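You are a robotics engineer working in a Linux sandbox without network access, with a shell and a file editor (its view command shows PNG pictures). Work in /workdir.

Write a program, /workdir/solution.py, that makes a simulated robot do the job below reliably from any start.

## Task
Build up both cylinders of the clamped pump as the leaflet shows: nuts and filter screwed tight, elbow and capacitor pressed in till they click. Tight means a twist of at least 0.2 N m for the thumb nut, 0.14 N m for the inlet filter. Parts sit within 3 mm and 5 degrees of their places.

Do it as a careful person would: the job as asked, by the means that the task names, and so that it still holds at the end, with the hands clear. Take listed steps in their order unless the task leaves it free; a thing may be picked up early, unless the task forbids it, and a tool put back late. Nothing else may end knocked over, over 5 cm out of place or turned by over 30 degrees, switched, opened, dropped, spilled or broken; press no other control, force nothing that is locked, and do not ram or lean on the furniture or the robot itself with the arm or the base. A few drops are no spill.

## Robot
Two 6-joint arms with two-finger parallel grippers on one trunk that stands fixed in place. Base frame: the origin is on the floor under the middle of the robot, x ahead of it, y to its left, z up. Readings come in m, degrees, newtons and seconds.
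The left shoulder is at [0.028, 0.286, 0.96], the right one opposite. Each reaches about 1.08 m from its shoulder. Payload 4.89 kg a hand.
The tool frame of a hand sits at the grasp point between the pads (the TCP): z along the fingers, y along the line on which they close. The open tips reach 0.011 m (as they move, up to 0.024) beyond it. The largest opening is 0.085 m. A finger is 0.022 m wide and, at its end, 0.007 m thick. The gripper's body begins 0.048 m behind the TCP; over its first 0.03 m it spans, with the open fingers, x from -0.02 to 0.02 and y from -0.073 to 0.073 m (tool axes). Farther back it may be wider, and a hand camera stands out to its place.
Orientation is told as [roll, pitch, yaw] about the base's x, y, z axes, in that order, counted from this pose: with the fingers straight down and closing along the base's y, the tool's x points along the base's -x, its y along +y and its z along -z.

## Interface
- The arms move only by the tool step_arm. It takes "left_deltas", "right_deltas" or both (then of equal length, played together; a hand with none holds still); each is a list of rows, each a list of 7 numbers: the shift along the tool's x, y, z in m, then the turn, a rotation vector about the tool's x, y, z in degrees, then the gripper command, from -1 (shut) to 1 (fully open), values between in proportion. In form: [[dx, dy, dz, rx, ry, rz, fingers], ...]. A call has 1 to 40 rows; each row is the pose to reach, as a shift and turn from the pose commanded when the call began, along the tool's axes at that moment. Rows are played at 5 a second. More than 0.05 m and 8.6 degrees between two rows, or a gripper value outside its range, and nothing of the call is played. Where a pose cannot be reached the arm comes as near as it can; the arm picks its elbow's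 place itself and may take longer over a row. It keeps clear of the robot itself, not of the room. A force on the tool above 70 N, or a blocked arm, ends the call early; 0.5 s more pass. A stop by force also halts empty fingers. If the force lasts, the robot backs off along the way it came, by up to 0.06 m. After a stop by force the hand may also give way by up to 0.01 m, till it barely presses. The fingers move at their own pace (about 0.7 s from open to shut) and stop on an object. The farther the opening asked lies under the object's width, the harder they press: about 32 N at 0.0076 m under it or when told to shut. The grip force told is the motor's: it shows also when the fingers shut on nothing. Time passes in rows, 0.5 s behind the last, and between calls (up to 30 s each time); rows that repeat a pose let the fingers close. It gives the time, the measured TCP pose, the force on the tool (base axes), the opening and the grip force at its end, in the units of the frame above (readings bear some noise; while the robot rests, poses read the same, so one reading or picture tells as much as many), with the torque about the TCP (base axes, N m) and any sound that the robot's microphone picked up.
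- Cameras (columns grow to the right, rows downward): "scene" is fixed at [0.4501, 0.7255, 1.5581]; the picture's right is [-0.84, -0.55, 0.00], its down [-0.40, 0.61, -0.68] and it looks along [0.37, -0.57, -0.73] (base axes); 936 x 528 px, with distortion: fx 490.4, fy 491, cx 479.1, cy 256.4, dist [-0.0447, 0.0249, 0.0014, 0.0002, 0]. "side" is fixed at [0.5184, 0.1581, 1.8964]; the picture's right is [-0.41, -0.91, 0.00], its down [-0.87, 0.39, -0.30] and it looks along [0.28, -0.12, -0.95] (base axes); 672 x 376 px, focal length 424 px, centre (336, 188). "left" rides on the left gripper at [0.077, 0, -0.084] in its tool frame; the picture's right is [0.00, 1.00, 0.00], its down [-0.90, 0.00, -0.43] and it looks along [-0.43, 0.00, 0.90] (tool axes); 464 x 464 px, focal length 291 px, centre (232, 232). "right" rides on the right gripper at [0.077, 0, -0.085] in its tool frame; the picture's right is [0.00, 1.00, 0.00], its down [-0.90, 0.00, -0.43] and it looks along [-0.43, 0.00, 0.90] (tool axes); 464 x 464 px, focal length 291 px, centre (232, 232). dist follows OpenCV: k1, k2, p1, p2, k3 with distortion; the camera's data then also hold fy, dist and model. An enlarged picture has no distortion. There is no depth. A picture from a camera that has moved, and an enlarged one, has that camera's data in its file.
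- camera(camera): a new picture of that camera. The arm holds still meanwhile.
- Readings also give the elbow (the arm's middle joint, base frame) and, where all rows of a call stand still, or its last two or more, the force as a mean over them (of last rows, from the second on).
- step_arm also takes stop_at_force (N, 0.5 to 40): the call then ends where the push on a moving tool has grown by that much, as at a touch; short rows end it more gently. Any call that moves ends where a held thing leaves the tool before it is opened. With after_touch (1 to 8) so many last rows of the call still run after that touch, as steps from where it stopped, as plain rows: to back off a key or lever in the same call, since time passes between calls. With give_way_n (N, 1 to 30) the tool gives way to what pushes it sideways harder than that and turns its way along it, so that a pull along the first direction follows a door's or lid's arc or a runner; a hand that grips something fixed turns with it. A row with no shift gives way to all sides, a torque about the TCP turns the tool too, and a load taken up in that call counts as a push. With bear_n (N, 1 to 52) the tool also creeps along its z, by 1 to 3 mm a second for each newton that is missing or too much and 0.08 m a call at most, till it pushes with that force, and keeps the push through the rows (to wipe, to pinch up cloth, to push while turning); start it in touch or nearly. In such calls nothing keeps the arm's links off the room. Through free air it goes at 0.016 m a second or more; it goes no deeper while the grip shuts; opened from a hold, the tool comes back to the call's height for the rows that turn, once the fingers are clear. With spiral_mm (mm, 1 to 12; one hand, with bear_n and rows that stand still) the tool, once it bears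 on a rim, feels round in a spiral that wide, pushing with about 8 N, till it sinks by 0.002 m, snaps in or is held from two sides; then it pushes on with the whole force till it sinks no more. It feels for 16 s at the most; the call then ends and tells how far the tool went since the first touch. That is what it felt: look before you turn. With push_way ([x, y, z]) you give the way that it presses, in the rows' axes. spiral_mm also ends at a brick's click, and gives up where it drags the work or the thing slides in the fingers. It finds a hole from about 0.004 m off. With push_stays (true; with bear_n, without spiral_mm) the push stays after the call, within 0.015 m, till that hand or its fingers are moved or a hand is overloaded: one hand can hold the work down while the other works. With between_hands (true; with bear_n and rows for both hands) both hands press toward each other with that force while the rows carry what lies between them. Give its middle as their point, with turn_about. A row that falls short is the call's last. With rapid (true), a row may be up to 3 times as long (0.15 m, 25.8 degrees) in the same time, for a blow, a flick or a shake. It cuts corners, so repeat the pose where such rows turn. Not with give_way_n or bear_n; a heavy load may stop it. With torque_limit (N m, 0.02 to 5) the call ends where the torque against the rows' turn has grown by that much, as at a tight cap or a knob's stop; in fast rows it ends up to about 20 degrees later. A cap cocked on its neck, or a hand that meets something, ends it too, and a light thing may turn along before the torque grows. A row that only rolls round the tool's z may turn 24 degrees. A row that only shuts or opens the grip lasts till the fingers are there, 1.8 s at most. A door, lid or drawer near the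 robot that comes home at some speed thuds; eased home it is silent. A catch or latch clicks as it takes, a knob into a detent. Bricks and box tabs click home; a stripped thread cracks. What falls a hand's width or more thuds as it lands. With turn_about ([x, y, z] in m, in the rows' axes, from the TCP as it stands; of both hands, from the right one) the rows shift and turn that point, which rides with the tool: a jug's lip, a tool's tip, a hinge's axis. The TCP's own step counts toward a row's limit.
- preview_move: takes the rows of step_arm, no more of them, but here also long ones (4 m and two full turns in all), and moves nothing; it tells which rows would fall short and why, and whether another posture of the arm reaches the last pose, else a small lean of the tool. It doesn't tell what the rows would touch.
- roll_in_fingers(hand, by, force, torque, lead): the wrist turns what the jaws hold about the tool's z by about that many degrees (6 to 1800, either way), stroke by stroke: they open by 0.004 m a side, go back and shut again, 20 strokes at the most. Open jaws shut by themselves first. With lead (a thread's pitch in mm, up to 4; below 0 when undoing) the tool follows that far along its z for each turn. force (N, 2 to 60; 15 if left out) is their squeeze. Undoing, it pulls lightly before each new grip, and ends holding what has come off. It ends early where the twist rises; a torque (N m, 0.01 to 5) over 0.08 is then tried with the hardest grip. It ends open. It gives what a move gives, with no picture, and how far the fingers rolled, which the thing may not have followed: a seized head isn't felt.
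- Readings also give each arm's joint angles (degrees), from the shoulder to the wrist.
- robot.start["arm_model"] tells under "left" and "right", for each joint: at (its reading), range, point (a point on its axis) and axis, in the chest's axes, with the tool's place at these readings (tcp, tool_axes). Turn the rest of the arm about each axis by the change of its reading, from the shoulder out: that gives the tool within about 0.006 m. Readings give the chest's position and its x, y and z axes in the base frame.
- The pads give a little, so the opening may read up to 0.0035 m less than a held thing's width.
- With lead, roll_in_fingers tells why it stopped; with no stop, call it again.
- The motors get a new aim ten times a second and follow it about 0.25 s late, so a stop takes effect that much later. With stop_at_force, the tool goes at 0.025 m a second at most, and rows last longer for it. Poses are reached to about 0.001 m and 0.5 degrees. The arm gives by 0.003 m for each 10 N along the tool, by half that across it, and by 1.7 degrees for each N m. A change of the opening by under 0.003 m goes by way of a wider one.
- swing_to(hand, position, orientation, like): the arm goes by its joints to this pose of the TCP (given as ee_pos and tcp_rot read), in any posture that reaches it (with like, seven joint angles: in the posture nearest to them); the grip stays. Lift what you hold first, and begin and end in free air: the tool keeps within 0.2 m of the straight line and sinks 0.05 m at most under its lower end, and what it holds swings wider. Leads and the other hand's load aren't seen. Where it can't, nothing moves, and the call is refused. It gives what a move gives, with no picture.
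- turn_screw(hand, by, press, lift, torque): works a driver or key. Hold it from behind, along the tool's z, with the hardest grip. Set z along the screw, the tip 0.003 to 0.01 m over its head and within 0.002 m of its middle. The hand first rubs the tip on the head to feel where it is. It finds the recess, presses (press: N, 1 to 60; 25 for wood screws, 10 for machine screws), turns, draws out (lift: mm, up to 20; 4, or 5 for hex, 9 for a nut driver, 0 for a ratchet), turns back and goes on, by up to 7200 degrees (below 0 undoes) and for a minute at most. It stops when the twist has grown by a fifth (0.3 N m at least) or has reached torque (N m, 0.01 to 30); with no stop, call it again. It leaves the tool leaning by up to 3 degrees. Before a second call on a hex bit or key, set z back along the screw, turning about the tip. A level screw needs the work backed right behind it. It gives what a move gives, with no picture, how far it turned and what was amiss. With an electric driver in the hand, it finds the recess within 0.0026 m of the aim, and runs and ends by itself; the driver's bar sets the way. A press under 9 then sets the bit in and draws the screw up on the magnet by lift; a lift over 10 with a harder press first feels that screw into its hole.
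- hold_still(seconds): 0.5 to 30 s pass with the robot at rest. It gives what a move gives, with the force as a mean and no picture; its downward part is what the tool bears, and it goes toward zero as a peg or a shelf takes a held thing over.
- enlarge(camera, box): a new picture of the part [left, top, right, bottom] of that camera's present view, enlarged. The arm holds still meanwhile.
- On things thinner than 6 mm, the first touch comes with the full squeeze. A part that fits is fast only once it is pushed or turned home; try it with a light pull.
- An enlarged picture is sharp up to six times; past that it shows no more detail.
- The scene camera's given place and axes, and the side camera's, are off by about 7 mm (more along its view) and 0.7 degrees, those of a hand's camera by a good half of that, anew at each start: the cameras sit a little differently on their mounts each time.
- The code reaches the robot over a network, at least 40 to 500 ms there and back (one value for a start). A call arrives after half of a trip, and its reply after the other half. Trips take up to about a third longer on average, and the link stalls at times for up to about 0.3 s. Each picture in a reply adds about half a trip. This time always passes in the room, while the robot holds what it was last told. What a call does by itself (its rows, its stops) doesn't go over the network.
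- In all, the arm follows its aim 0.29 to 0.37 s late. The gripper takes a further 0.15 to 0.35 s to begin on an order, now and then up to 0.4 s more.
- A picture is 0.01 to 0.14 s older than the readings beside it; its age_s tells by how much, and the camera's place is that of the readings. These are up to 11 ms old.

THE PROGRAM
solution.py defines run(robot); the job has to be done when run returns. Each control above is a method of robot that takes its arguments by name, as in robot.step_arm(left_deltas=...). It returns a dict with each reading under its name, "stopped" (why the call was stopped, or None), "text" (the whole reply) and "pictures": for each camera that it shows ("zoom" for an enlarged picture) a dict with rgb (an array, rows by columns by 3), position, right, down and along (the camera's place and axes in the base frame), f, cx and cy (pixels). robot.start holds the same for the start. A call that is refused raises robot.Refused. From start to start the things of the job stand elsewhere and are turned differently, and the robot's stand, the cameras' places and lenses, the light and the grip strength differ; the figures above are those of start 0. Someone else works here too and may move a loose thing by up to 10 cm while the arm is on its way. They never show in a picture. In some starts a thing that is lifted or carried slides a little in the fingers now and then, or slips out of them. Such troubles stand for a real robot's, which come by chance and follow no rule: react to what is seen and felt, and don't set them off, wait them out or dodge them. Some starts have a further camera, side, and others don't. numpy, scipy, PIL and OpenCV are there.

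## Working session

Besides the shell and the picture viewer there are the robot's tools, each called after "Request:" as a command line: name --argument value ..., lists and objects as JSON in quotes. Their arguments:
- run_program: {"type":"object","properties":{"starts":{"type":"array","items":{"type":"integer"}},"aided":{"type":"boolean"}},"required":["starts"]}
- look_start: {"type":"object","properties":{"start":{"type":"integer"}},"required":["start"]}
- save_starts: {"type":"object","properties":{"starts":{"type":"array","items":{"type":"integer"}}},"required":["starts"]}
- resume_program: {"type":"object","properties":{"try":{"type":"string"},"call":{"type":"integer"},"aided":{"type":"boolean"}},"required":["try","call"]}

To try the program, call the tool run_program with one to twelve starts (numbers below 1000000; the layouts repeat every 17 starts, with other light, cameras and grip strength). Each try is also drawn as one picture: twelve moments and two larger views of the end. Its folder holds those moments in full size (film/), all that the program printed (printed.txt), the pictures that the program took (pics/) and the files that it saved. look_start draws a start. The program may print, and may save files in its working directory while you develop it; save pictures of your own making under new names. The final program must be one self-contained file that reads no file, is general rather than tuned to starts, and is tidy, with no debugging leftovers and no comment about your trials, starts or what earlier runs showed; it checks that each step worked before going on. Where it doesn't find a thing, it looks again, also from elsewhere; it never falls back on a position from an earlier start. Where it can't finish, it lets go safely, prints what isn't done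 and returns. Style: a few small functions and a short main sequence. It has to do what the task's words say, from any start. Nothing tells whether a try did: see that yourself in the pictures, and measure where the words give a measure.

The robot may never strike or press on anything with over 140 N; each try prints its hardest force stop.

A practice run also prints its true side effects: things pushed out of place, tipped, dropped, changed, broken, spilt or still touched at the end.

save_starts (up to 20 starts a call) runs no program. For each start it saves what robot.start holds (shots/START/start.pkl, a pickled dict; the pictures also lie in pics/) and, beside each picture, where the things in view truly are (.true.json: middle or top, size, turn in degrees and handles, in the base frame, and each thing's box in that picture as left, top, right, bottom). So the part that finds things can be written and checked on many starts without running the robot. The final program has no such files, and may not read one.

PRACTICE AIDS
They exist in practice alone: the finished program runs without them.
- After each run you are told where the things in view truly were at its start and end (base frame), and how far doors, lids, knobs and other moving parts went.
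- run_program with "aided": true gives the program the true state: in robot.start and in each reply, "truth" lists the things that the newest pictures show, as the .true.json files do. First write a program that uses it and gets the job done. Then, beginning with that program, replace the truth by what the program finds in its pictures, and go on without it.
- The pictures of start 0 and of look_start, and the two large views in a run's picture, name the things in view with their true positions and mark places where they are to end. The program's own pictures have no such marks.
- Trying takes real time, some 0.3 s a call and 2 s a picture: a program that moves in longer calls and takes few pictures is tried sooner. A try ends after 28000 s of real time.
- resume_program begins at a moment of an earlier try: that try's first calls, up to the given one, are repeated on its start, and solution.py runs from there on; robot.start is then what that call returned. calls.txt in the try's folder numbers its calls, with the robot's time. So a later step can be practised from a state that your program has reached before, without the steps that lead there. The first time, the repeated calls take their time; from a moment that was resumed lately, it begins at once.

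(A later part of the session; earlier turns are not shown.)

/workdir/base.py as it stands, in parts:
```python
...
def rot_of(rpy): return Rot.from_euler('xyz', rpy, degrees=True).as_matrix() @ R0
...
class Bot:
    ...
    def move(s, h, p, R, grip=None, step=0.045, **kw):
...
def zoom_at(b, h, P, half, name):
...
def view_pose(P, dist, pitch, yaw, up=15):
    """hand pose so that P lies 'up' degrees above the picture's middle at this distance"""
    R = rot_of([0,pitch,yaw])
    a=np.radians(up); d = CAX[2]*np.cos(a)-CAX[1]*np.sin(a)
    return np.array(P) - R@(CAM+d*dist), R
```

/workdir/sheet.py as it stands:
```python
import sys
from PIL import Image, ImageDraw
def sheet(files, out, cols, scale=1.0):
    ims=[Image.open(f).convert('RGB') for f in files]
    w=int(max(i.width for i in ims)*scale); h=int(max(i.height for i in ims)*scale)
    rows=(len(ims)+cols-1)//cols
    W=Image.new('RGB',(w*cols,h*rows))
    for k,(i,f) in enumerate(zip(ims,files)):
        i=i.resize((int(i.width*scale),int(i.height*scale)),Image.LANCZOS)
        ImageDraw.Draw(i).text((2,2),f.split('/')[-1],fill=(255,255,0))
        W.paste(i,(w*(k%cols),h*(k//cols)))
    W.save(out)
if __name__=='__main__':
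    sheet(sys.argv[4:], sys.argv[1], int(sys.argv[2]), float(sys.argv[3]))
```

View /workdir/tmp/a.png

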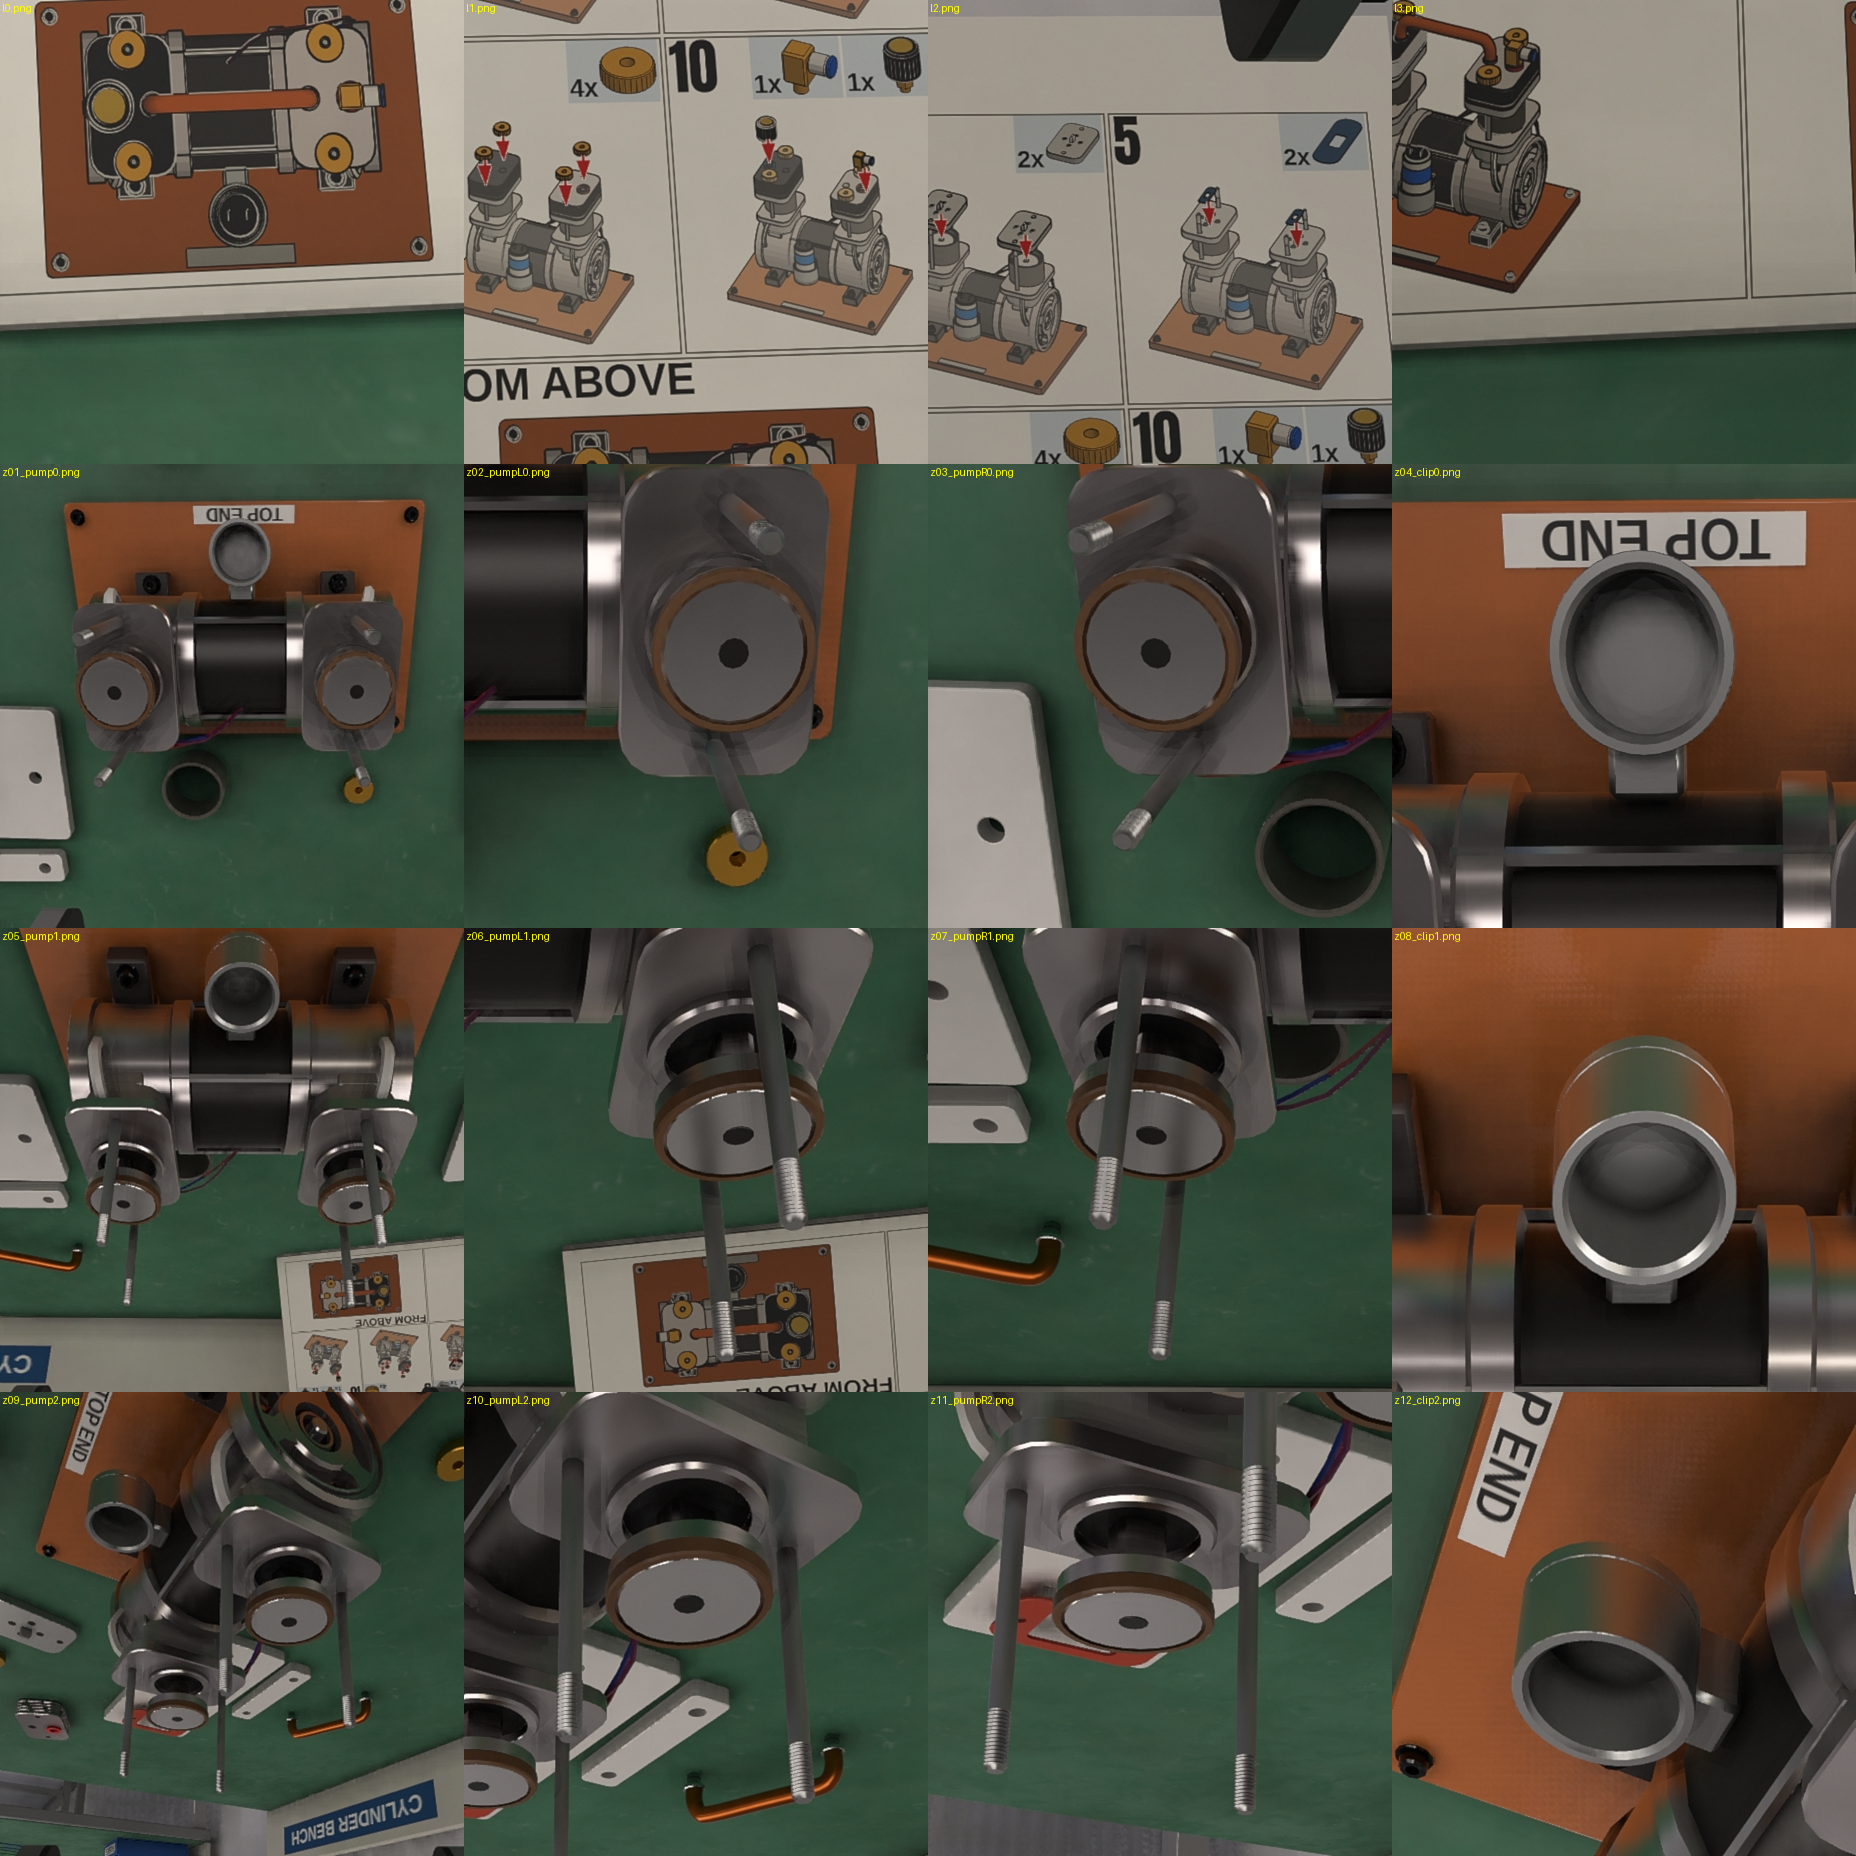

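View /workdir/tmp/b.png

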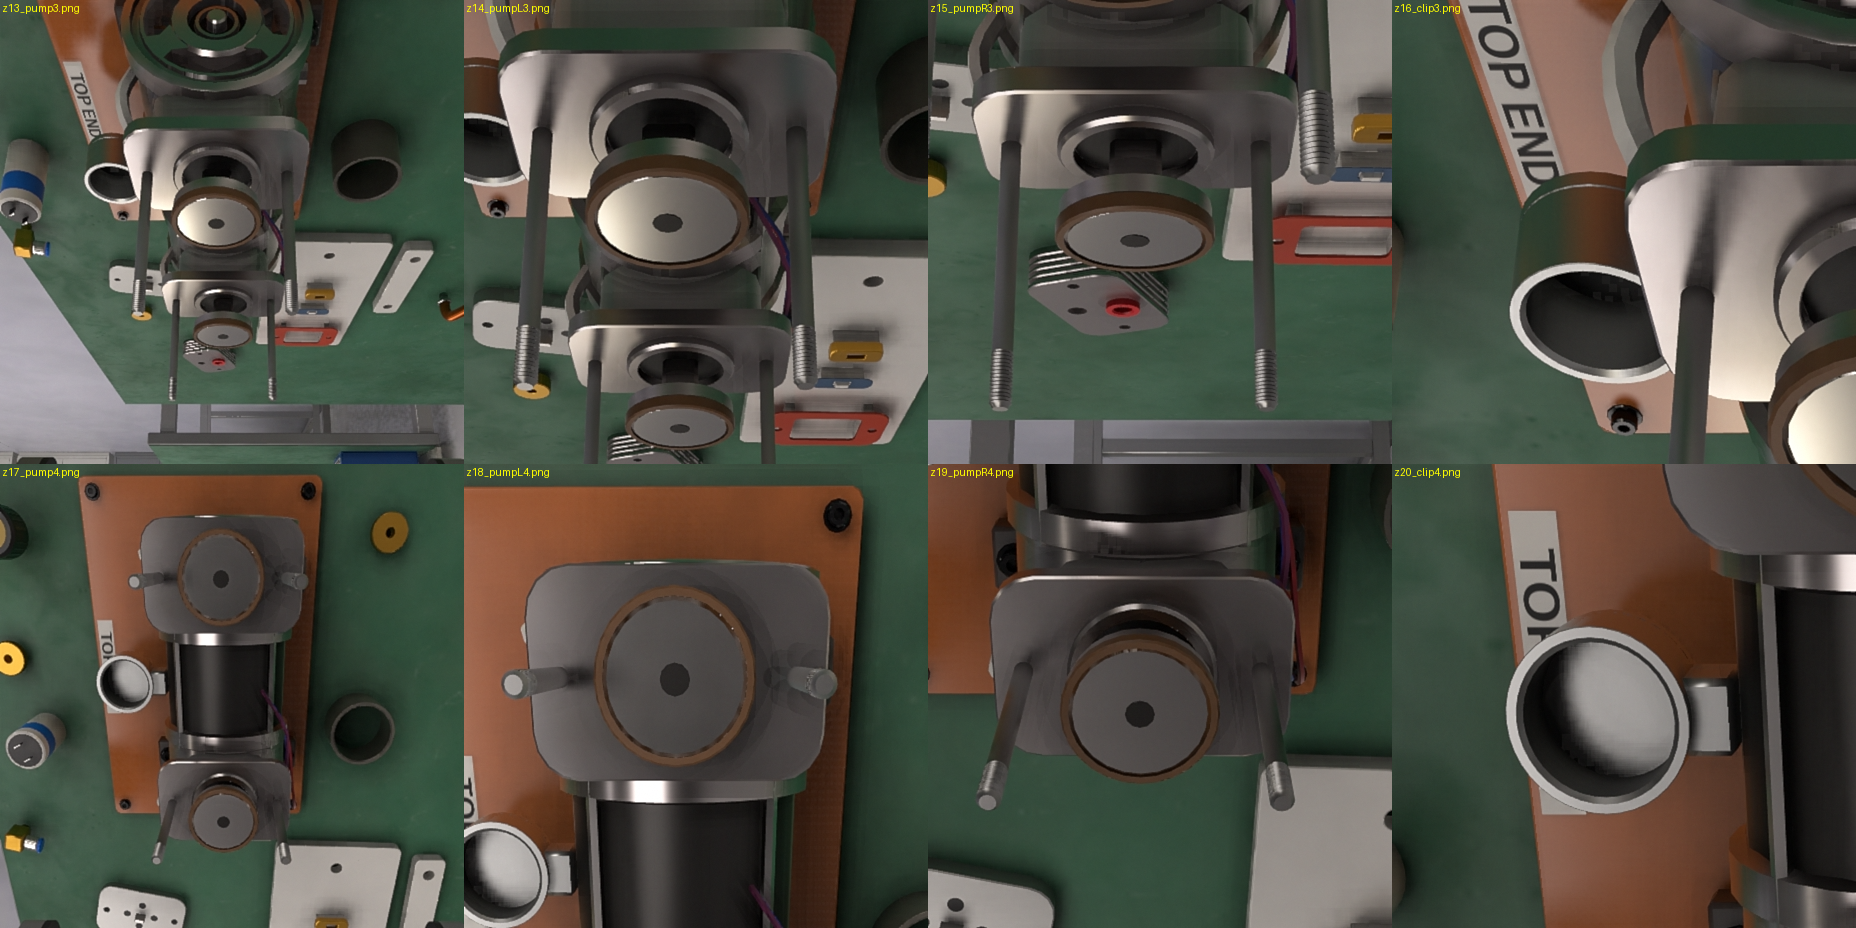

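```bash
cd /workdir; python3 -c "
import pickle
S=pickle.load(open('runs/004_start0/shots.pkl','rb'))
for s in S[:4]: print(s['name'], s['f'], s['cx'], s['cy'], s['position'], [ (t['name']) for t in s['truth']] if s['truth'] else None)
print(S[0]['truth'])
"
python3 - <<'EOF'
import json,glob
for s in range(17):
    T={}
    for f in glob.glob(f'/workdir/shots/{s}/pics/*.true.json'):
        for t in json.load(open(f))['things']:
            T[(t['name'],tuple(t['centre']))]=t
    print(s, len(T), '; '.join('%s %.3f %.3f %.3f %d %s'%(t['name'].split()[-1] if 'head' not in t['name'] else t['name'][:6],*t['centre'],t['yaw'],t['tilt'] or '') for t in T.values()))
EOF
cat base.py > solution.py
cat >> solution.py <<'EOF'
def run(robot):
    b = Bot(robot)
    b.move('right', [0.45,-0.62,1.1], rot_of([0,0,0]))
    L = dict(sleeve=[0.718,0.278,0.737,0.04], plate=[0.621,0.337,0.73,0.055], reed=[0.874,0.313,0.742,0.03], keeper=[0.881,0.266,0.744,0.03], gasket=[0.863,0.384,0.742,0.055],
             inlet=[0.674,0.474,0.733,0.06], nut=[0.68,0.192,0.726,0.025], filt=[0.645,0.095,0.74,0.04], cap=[0.635,-0.04,0.75,0.05], elbow=[0.6,-0.135,0.735,0.04])
    for name,v in L.items():
        for k,(pitch,yaw,dist) in enumerate([(10,0,0.24),(-50,0,0.26),(-50,-60,0.26)]):
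            if name in('cap','elbow','filt') and k==2: yaw=-70
            p,R = view_pose(v[:3],dist,pitch,yaw)
            if name in ('reed','keeper','gasket') and k==1: p,R = view_pose(v[:3],dist,-45,-20)
            b.move('left',p,R)
            zoom_at(b,'left',v[:3],v[3],name+str(k))
    b.move('left', [0.45,0.3,1.1], rot_of([0,0,0]))
    b.move('left', [0.45,0.62,1.1], rot_of([0,0,0]))
    L = dict(outlet=[0.76,-0.449,0.733,0.06], pipe=[1.065,-0.234,0.74,0.07])
    for name,v in L.items():
        for k,(pitch,yaw,dist) in enumerate([(10,0,0.24),(-50,0,0.26),(-45,50,0.26)]):
            p,R = view_pose(v[:3],dist,pitch,yaw)
            print(p,b.move('right',p,R)['right_ee_pos'])
            zoom_at(b,'right',v[:3],v[3],name+str(k))
EOF
```

```text
pump0 567.5 270.7 356.7 [0.7222 0.0251 1.1726] ['short sleeve', 'ported valve plate', 'valve reed', 'reed keeper', 'head gasket', 'inlet head', 'short sleeve', 'ported valve plate', 'valve reed', 'reed keeper', 'head gasket', 'outlet head', 'cross pipe', 'thumb nut', 'thumb nut', 'thumb nut']
pumpL0 1184.3 89.9 458.3 [0.7222 0.025  1.1726] ['short sleeve', 'ported valve plate', 'valve reed', 'reed keeper', 'head gasket', 'inlet head', 'short sleeve', 'ported valve plate', 'valve reed', 'reed keeper', 'head gasket', 'outlet head', 'cross pipe', 'thumb nut', 'thumb nut', 'thumb nut']
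pumpR0 1184.3 553.9 455.7 [0.7222 0.0251 1.1726] ['short sleeve', 'ported valve plate', 'valve reed', 'reed keeper', 'head gasket', 'inlet head', 'short sleeve', 'ported valve plate', 'valve reed', 'reed keeper', 'head gasket', 'outlet head', 'cross pipe', 'thumb nut', 'thumb nut', 'thumb nut']
clip0 1701.9 342.4 993.7 [0.7222 0.025  1.1726] ['short sleeve', 'ported valve plate', 'valve reed', 'reed keeper', 'head gasket', 'inlet head', 'short sleeve', 'ported valve plate', 'valve reed', 'reed keeper', 'head gasket', 'outlet head', 'cross pipe', 'thumb nut', 'thumb nut', 'thumb nut']
[{'name': 'short sleeve', 'centre': [0.718, 0.278, 0.737], 'size': [0.05, 0.05, 0.034], 'yaw': 160.0, 'tilt': 0, 'foot_top_z': [0.72, 0.754]}, {'name': 'ported valve plate', 'centre': [0.621, 0.337, 0.73], 'size': [0.056, 0.086, 0.02], 'yaw': 6.0, 'tilt': 0, 'foot_top_z': [0.72, 0.739]}, {'name': 'valve reed', 'centre': [0.874, 0.313, 0.742], 'size': [0.014, 0.04, 0.001], 'yaw': -82.0, 'tilt': 0, 'foot_top_z': [0.741, 0.742]}, {'name': 'reed keeper', 'centre': [0.881, 0.266, 0.744], 'size': [0.014, 0.032, 0.007], 'yaw': -82.0, 'tilt': 0, 'foot_top_z': [0.741, 0.748]}, {'name': 'head gasket', 'centre': [0.863, 0.384, 0.742], 'size': [0.056, 0.086, 0.002], 'yaw': -82.0, 'tilt': 0, 'foot_top_z': [0.741, 0.743]}, {'name': 'inlet head', 'centre': [0.674, 0.474, 0.733], 'size': [0.056, 0.086, 0.026], 'yaw': -38.0, 'tilt': 0, 'foot_top_z': [0.72, 0.746]}, {'name': 'short sleeve', 'centre': [0.896, -0.046, 0.737], 'size': [0.05, 0.05, 0.034], 'yaw': -1.0, 'tilt': 0, 'foot_top_z': [0.72, 0.754]}, {'name': 'ported valve plate', 'centre': [0.702, -0.238, 0.73], 'size': [0.056, 0.086, 0.02], 'yaw': -103.0, 'tilt': 0, 'foot_top_z': [0.72, 0.739]}, {'name': 'valve reed', 'centre': [0.889, -0.286, 0.742],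 'size': [0.014, 0.04, 0.001], 'yaw': -92.0, 'tilt': 0, 'foot_top_z': [0.741, 0.742]}, {'name': 'reed keeper', 'centre': [0.89, -0.238, 0.744], 'size': [0.014, 0.032, 0.007], 'yaw': -92.0, 'tilt': 0, 'foot_top_z': [0.741, 0.748]}, {'name': 'head gasket', 'centre': [0.886, -0.358, 0.742], 'size': [0.056, 0.086, 0.002], 'yaw': -92.0, 'tilt': 0, 'foot_top_z': [0.741, 0.743]}, {'name': 'outlet head', 'centre': [0.76, -0.449, 0.733], 'size': [0.056, 0.086, 0.026], 'yaw': 22.0, 'tilt': 0, 'foot_top_z': [0.72, 0.746]}, {'name': 'cross pipe', 'centre': [1.065, -0.234, 0.74], 'size': [0.118, 0.015, 0.04], 'yaw': -114.0, 'tilt': 0, 'foot_top_z': [0.72, 0.76]}, {'name': 'thumb nut', 'centre': [0.68, 0.192, 0.726], 'size': [0.025, 0.025, 0.012], 'yaw': 63.0, 'tilt': 0, 'foot_top_z': [0.72, 0.732]}, {'name': 'thumb nut', 'centre': [0.905, 0.092, 0.726], 'size': [0.025, 0.025, 0.012], 'yaw': -86.0, 'tilt': 0, 'foot_top_z': [0.72, 0.732]}, {'name': 'thumb nut', 'centre': [0.62, 0.007, 0.726], 'size': [0.025, 0.025, 0.012], 'yaw': -75.0, 'tilt': 0, 'foot_top_z': [0.72, 0.732]}]
0 16 sleeve 0.718 0.278 0.737 160 ; plate 0.621 0.337 0.730 6 ; reed 0.874 0.313 0.742 -82 ; keeper 0.881 0.266 0.744 -82 ; head g 0.863 0.384 0.742 -82 ; inlet  0.674 0.474 0.733 -38 ; sleeve 0.896 -0.046 0.737 -1 ; plate 0.702 -0.238 0.730 -103 ; reed 0.889 -0.286 0.742 -92 ; keeper 0.890 -0.238 0.744 -92 ; head g 0.886 -0.358 0.742 -92 ; outlet 0.760 -0.449 0.733 22 ; pipe 1.065 -0.234 0.740 -114 ; nut 0.680 0.192 0.726 63 ; nut 0.905 0.092 0.726 -86 ; nut 0.620 0.007 0.726 -75 
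1 16 sleeve 0.947 0.301 0.737 165 ; plate 0.647 0.641 0.730 139 ; reed 0.852 0.602 0.742 -89 ; keeper 0.853 0.554 0.744 -89 ; head g 0.850 0.674 0.742 -89 ; inlet  0.596 0.476 0.733 -65 ; sleeve 0.919 0.199 0.737 -174 ; plate 0.678 0.089 0.730 -69 ; reed 0.838 0.009 0.742 -91 ; keeper 0.839 0.057 0.744 -91 ; head g 0.837 -0.062 0.742 -91 ; outlet 0.630 -0.136 0.733 180 ; pipe 0.647 0.202 0.740 -39 ; nut 0.738 0.691 0.726 11 ; nut 0.549 0.375 0.726 -154 ; nut 0.688 0.513 0.726 132 
2 16 sleeve 0.755 -0.006 0.737 -122 ; plate 0.637 -0.034 0.730 -85 ; reed 0.881 0.051 0.742 -86 ; keeper 0.884 0.003 0.744 -86 ; head g 0.876 0.122 0.742 -86 ; inlet  0.663 0.141 0.733 -98 ; sleeve 0.671 -0.448 0.737 40 ; plate 0.659 -0.579 0.730 29 ; reed 0.866 -0.548 0.742 -86 ; keeper 0.862 -0.500 0.744 -86 ; head g 0.871 -0.620 0.742 -86 ; outlet 0.725 -0.693 0.733 -123 ; pipe 0.920 -0.172 0.740 65 ; nut 0.655 -0.118 0.726 106 ; nut 0.645 -0.327 0.726 -95 ; nut 0.962 -0.293 0.726 4 
3 16 sleeve 0.640 -0.093 0.737 -121 ; plate 0.814 0.451 0.730 50 ; reed 0.854 0.226 0.742 -85 ; keeper 0.858 0.179 0.744 -85 ; head g 0.848 0.298 0.742 -85 ; inlet  0.693 0.426 0.733 -63 ; sleeve 0.990 -0.131 0.737 174 ; plate 0.741 -0.279 0.730 -156 ; reed 0.875 -0.338 0.742 -90 ; keeper 0.875 -0.290 0.744 -90 ; head g 0.875 -0.410 0.742 -90 ; outlet 0.690 -0.450 0.733 -39 ; pipe 1.048 -0.413 0.740 -117 ; nut 0.649 0.047 0.726 131 ; nut 0.628 0.263 0.726 -155 ; nut 0.646 -0.358 0.726 -105 
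4 16 sleeve 0.631 0.079 0.737 -151 ; plate 0.716 0.173 0.730 73 ; reed 0.894 0.244 0.742 -88 ; keeper 0.896 0.196 0.744 -88 ; head g 0.891 0.316 0.742 -88 ; inlet  0.681 0.425 0.733 29 ; sleeve 0.724 -0.242 0.737 -119 ; plate 0.658 -0.349 0.730 -178 ; reed 0.875 -0.338 0.742 -90 ; keeper 0.875 -0.290 0.744 -90 ; head g 0.875 -0.410 0.742 -90 ; outlet 0.678 -0.489 0.733 14 ; pipe 1.035 -0.227 0.740 89 ; nut 0.751 0.307 0.726 -63 ; nut 0.667 -0.072 0.726 161 ; nut 0.640 -0.010 0.726 31 
5 16 sleeve 0.738 0.336 0.737 -67 ; plate 0.640 -0.022 0.730 174 ; reed 0.860 0.200 0.742 -97 ; keeper 0.854 0.153 0.744 -97 ; head g 0.868 0.272 0.742 -97 ; inlet  0.711 0.096 0.733 -29 ; sleeve 0.689 -0.273 0.737 31 ; plate 0.732 -0.564 0.730 -80 ; reed 0.875 -0.388 0.742 -90 ; keeper 0.875 -0.340 0.744 -90 ; head g 0.875 -0.460 0.742 -90 ; outlet 0.695 -0.382 0.733 -7 ; pipe 0.783 -0.423 0.740 82 ; nut 0.893 0.021 0.726 -169 ; nut 0.666 -0.143 0.726 -178 ; nut 0.983 -0.065 0.726 126 
6 16 sleeve 0.475 0.511 0.737 -60 ; plate 0.302 0.590 0.730 -127 ; reed 0.537 0.703 0.742 -53 ; keeper 0.566 0.664 0.744 -53 ; head g 0.493 0.760 0.742 -53 ; inlet  0.278 0.733 0.733 -111 ; sleeve 0.974 0.494 0.737 -141 ; plate 0.585 0.276 0.730 60 ; reed 0.905 0.252 0.742 -35 ; keeper 0.865 0.280 0.744 -35 ; head g 0.964 0.211 0.742 -35 ; outlet 0.819 0.159 0.733 -134 ; pipe 0.838 0.536 0.740 -65 ; nut 0.668 0.580 0.726 -63 ; nut 0.350 0.677 0.726 13 ; nut 0.774 0.511 0.726 173 
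7 16 sleeve 0.901 0.154 0.737 -66 ; plate 0.673 0.558 0.730 -176 ; reed 0.887 0.439 0.742 -94 ; keeper 0.883 0.392 0.744 -94 ; head g 0.892 0.511 0.742 -94 ; inlet  0.725 0.346 0.733 97 ; sleeve 0.605 -0.064 0.737 70 ; plate 0.723 -0.137 0.730 29 ; reed 0.858 -0.192 0.742 -93 ; keeper 0.861 -0.144 0.744 -93 ; head g 0.854 -0.264 0.742 -93 ; outlet 0.667 -0.268 0.733 -170 ; pipe 0.963 0.043 0.740 -156 ; nut 0.617 0.237 0.726 95 ; nut 0.619 0.386 0.726 27 ; nut 0.624 0.021 0.726 -23 
8 16 sleeve 0.673 0.102 0.737 -172 ; plate 0.623 0.215 0.730 121 ; reed 0.825 0.219 0.742 -90 ; keeper 0.825 0.171 0.744 -90 ; head g 0.826 0.291 0.742 -90 ; inlet  0.704 0.377 0.733 -22 ; sleeve 0.558 -0.277 0.737 -112 ; plate 0.693 -0.384 0.730 -96 ; reed 0.828 -0.395 0.742 -92 ; keeper 0.830 -0.347 0.744 -92 ; head g 0.826 -0.467 0.742 -92 ; outlet 0.625 -0.501 0.733 106 ; pipe 0.903 -0.026 0.740 -68 ; nut 0.860 -0.203 0.726 -5 ; nut 0.671 -0.269 0.726 -74 ; nut 0.659 -0.320 0.726 19 
9 16 sleeve 0.871 -0.383 0.737 166 ; plate 0.827 -0.244 0.730 -82 ; reed 0.776 -0.064 0.742 -89 ; keeper 0.777 -0.112 0.744 -89 ; head g 0.776 0.008 0.742 -89 ; inlet  0.692 0.123 0.733 -77 ; sleeve 0.986 -0.580 0.737 -115 ; plate 0.616 -0.779 0.730 -160 ; reed 0.775 -0.638 0.742 -90 ; keeper 0.775 -0.590 0.744 -90 ; head g 0.775 -0.710 0.742 -90 ; outlet 0.663 -0.600 0.733 -171 ; pipe 0.987 -0.411 0.740 -153 ; nut 0.548 -0.354 0.726 -31 ; nut 0.548 -0.282 0.726 -106 ; nut 0.518 -0.416 0.726 -121 
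10 16 sleeve 0.646 0.180 0.737 -10 ; plate 0.733 0.239 0.730 -166 ; reed 0.873 0.227 0.742 -90 ; keeper 0.873 0.179 0.744 -90 ; head g 0.873 0.299 0.742 -90 ; inlet  0.713 0.422 0.733 -103 ; sleeve 0.638 -0.293 0.737 161 ; plate 0.736 -0.273 0.730 -102 ; reed 0.869 -0.393 0.742 -90 ; keeper 0.869 -0.345 0.744 -90 ; head g 0.869 -0.465 0.742 -90 ; outlet 0.632 -0.453 0.733 179 ; pipe 1.093 -0.345 0.740 157 ; nut 0.654 0.070 0.726 66 ; nut 0.612 0.281 0.726 170 ; nut 0.956 -0.006 0.726 -135 
11 16 sleeve 0.708 0.231 0.737 83 ; plate 0.671 0.393 0.730 -177 ; reed 0.835 0.195 0.742 -93 ; keeper 0.832 0.147 0.744 -93 ; head g 0.839 0.267 0.742 -93 ; inlet  0.625 0.109 0.733 -92 ; sleeve 0.947 -0.170 0.737 138 ; plate 0.627 -0.292 0.730 -75 ; reed 0.824 -0.413 0.742 -86 ; keeper 0.820 -0.365 0.744 -86 ; head g 0.829 -0.485 0.742 -86 ; outlet 0.688 -0.550 0.733 -32 ; pipe 1.048 -0.259 0.740 -94 ; nut 0.595 0.027 0.726 -78 ; nut 0.885 -0.095 0.726 -88 ; nut 0.598 -0.368 0.726 -81 
12 16 sleeve 0.617 0.226 0.737 -6 ; plate 0.793 0.467 0.730 133 ; reed 0.881 0.260 0.742 -97 ; keeper 0.875 0.212 0.744 -97 ; head g 0.891 0.331 0.742 -97 ; inlet  0.694 0.304 0.733 174 ; sleeve 0.637 -0.223 0.737 175 ; plate 0.746 -0.287 0.730 -167 ; reed 0.871 -0.340 0.742 -87 ; keeper 0.868 -0.292 0.744 -87 ; head g 0.875 -0.412 0.742 -87 ; outlet 0.680 -0.511 0.733 15 ; pipe 1.056 -0.261 0.740 -120 ; nut 0.721 0.187 0.726 -140 ; nut 0.936 -0.013 0.726 -31 ; nut 0.632 -0.050 0.726 47 
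13 16 sleeve 0.677 -0.105 0.737 -26 ; plate 0.913 -0.356 0.730 10 ; reed 0.837 -0.120 0.742 -90 ; keeper 0.837 -0.168 0.744 -90 ; head g 0.837 -0.048 0.742 -90 ; inlet  0.616 0.053 0.733 19 ; sleeve 0.581 -0.335 0.737 -149 ; plate 0.622 -0.666 0.730 -96 ; reed 0.751 -0.736 0.742 -92 ; keeper 0.753 -0.688 0.744 -92 ; head g 0.748 -0.808 0.742 -92 ; outlet 0.601 -0.871 0.733 -158 ; pipe 0.945 -0.432 0.740 174 ; nut 0.723 -0.560 0.726 -167 ; nut 0.579 -0.111 0.726 -83 ; nut 0.593 -0.457 0.726 -21 
14 16 sleeve 0.887 -0.158 0.737 54 ; plate 0.621 -0.074 0.730 -83 ; reed 0.874 0.145 0.742 -90 ; keeper 0.874 0.097 0.744 -90 ; head g 0.875 0.217 0.742 -90 ; inlet  0.678 0.027 0.733 106 ; sleeve 0.986 -0.206 0.737 59 ; plate 0.670 -0.375 0.730 -108 ; reed 0.889 -0.453 0.742 -89 ; keeper 0.888 -0.405 0.744 -89 ; head g 0.890 -0.525 0.742 -89 ; outlet 0.679 -0.571 0.733 -153 ; pipe 1.097 -0.396 0.740 -121 ; nut 0.765 0.152 0.726 -41 ; nut 0.895 -0.058 0.726 172 ; nut 0.769 -0.553 0.726 -144 
15 16 sleeve 0.620 -0.166 0.737 -116 ; plate 0.729 0.052 0.730 -161 ; reed 0.887 0.146 0.742 -83 ; keeper 0.893 0.099 0.744 -83 ; head g 0.879 0.218 0.742 -83 ; inlet  0.654 0.195 0.733 -85 ; sleeve 0.633 -0.313 0.737 -18 ; plate 0.660 -0.417 0.730 -146 ; reed 0.840 -0.443 0.742 -75 ; keeper 0.828 -0.397 0.744 -75 ; head g 0.859 -0.513 0.742 -75 ; outlet 0.674 -0.537 0.733 -63 ; pipe 1.048 -0.475 0.740 -104 ; nut 0.881 -0.092 0.726 56 ; nut 0.921 -0.037 0.726 -18 ; nut 0.656 -0.019 0.726 127 
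16 16 sleeve 0.669 0.115 0.737 29 ; plate 0.667 0.019 0.730 178 ; reed 0.851 0.111 0.742 -87 ; keeper 0.854 0.063 0.744 -87 ; head g 0.848 0.183 0.742 -87 ; inlet  0.605 0.209 0.733 105 ; sleeve 1.069 -0.398 0.737 86 ; plate 0.657 -0.678 0.730 53 ; reed 0.817 -0.481 0.742 -90 ; keeper 0.817 -0.433 0.744 -90 ; head g 0.817 -0.553 0.742 -90 ; outlet 0.647 -0.510 0.733 -169 ; pipe 0.932 -0.264 0.740 -119 ; nut 0.690 0.245 0.726 20 ; nut 0.818 -0.093 0.726 -25 ; nut 0.710 -0.407 0.726 105 
```

Request:
run_program --starts '[0]' --aided true

```text
start 0: the program ran to its end; ended at 135 s after 75 calls; force stops 0; side effects: none; picture: runs/005_start0/film.png
truly, at the start (base frame, m): short sleeve middle [0.718, 0.278, 0.737], turned 160.0 degrees; ported valve plate middle [0.621, 0.337, 0.73], turned 6.0 degrees; valve reed middle [0.874, 0.313, 0.742], turned -82.0 degrees; reed keeper middle [0.881, 0.266, 0.744], turned -82.0 degrees; head gasket middle [0.863, 0.384, 0.742], turned -82.0 degrees; inlet head middle [0.674, 0.474, 0.733], turned -38.0 degrees; short sleeve middle [0.896, -0.046, 0.737], turned -1.0 degrees; ported valve plate middle [0.702, -0.238, 0.73], turned -103.0 degrees; valve reed middle [0.889, -0.286, 0.742], turned -92.0 degrees; reed keeper middle [0.89, -0.238, 0.744], turned -92.0 degrees; head gasket middle [0.886, -0.358, 0.742], turned -92.0 degrees; outlet head middle [0.76, -0.449, 0.733], turned 22.0 degrees; cross pipe middle [1.065, -0.234, 0.74], turned -114.0 degrees; thumb nut middle [0.68, 0.192, 0.726], turned 63.0 degrees; thumb nut middle [0.905, 0.092, 0.726], turned -86.0 degrees; thumb nut middle [0.62, 0.007, 0.726], turned -75.0 degrees
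truly, at the end (base frame, m): short sleeve middle [0.718, 0.278, 0.737], turned 160.0 degrees; ported valve plate middle [0.621, 0.337, 0.73], turned 6.0 degrees; valve reed middle [0.874, 0.313, 0.742], turned -82.0 degrees; reed keeper middle [0.881, 0.266, 0.744], turned -82.0 degrees; head gasket middle [0.863, 0.384, 0.742], turned -82.0 degrees; inlet head middle [0.674, 0.474, 0.733], turned -38.0 degrees; short sleeve middle [0.896, -0.046, 0.737], turned -1.0 degrees; ported valve plate middle [0.702, -0.238, 0.73], turned -103.0 degrees; valve reed middle [0.889, -0.286, 0.742], turned -92.0 degrees; reed keeper middle [0.89, -0.238, 0.744], turned -92.0 degrees; head gasket middle [0.886, -0.358, 0.742], turned -92.0 degrees; outlet head middle [0.76, -0.449, 0.733], turned 22.0 degrees; cross pipe middle [1.065, -0.234, 0.74], turned -114.0 degrees; thumb nut middle [0.68, 0.192, 0.726], turned 63.0 degrees; thumb nut middle [0.905, 0.092, 0.726], turned -86.0 degrees; thumb nut middle [0.62, 0.007, 0.726], turned -75.0 degrees
[ 0.81912011 -0.449       0.87640724] [0.8212, -0.4484, 0.8762]
[ 0.64796077 -0.449       0.86575591] [0.649, -0.4496, 0.8666]
[ 0.69569396 -0.52563696  0.87501559] [0.6962, -0.5261, 0.8754]
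[ 1.12412011 -0.234       0.88340724] [0.9918, -0.3232, 0.8794]
[ 0.95296077 -0.234       0.87275591] [0.9496, -0.2369, 0.8727]
[ 1.00069396 -0.31063696  0.88201559] [1.0002, -0.3099, 0.8816]
```

```bash
cd /workdir; d=$(ls -d runs/* | tail -1); python3 sheet.py tmp/a.png 6 0.72 $(ls $d/z*.png | head -18); python3 sheet.py tmp/b.png 6 0.72 $(ls $d/z*.png | tail -18)
```

```text
(no output)
```

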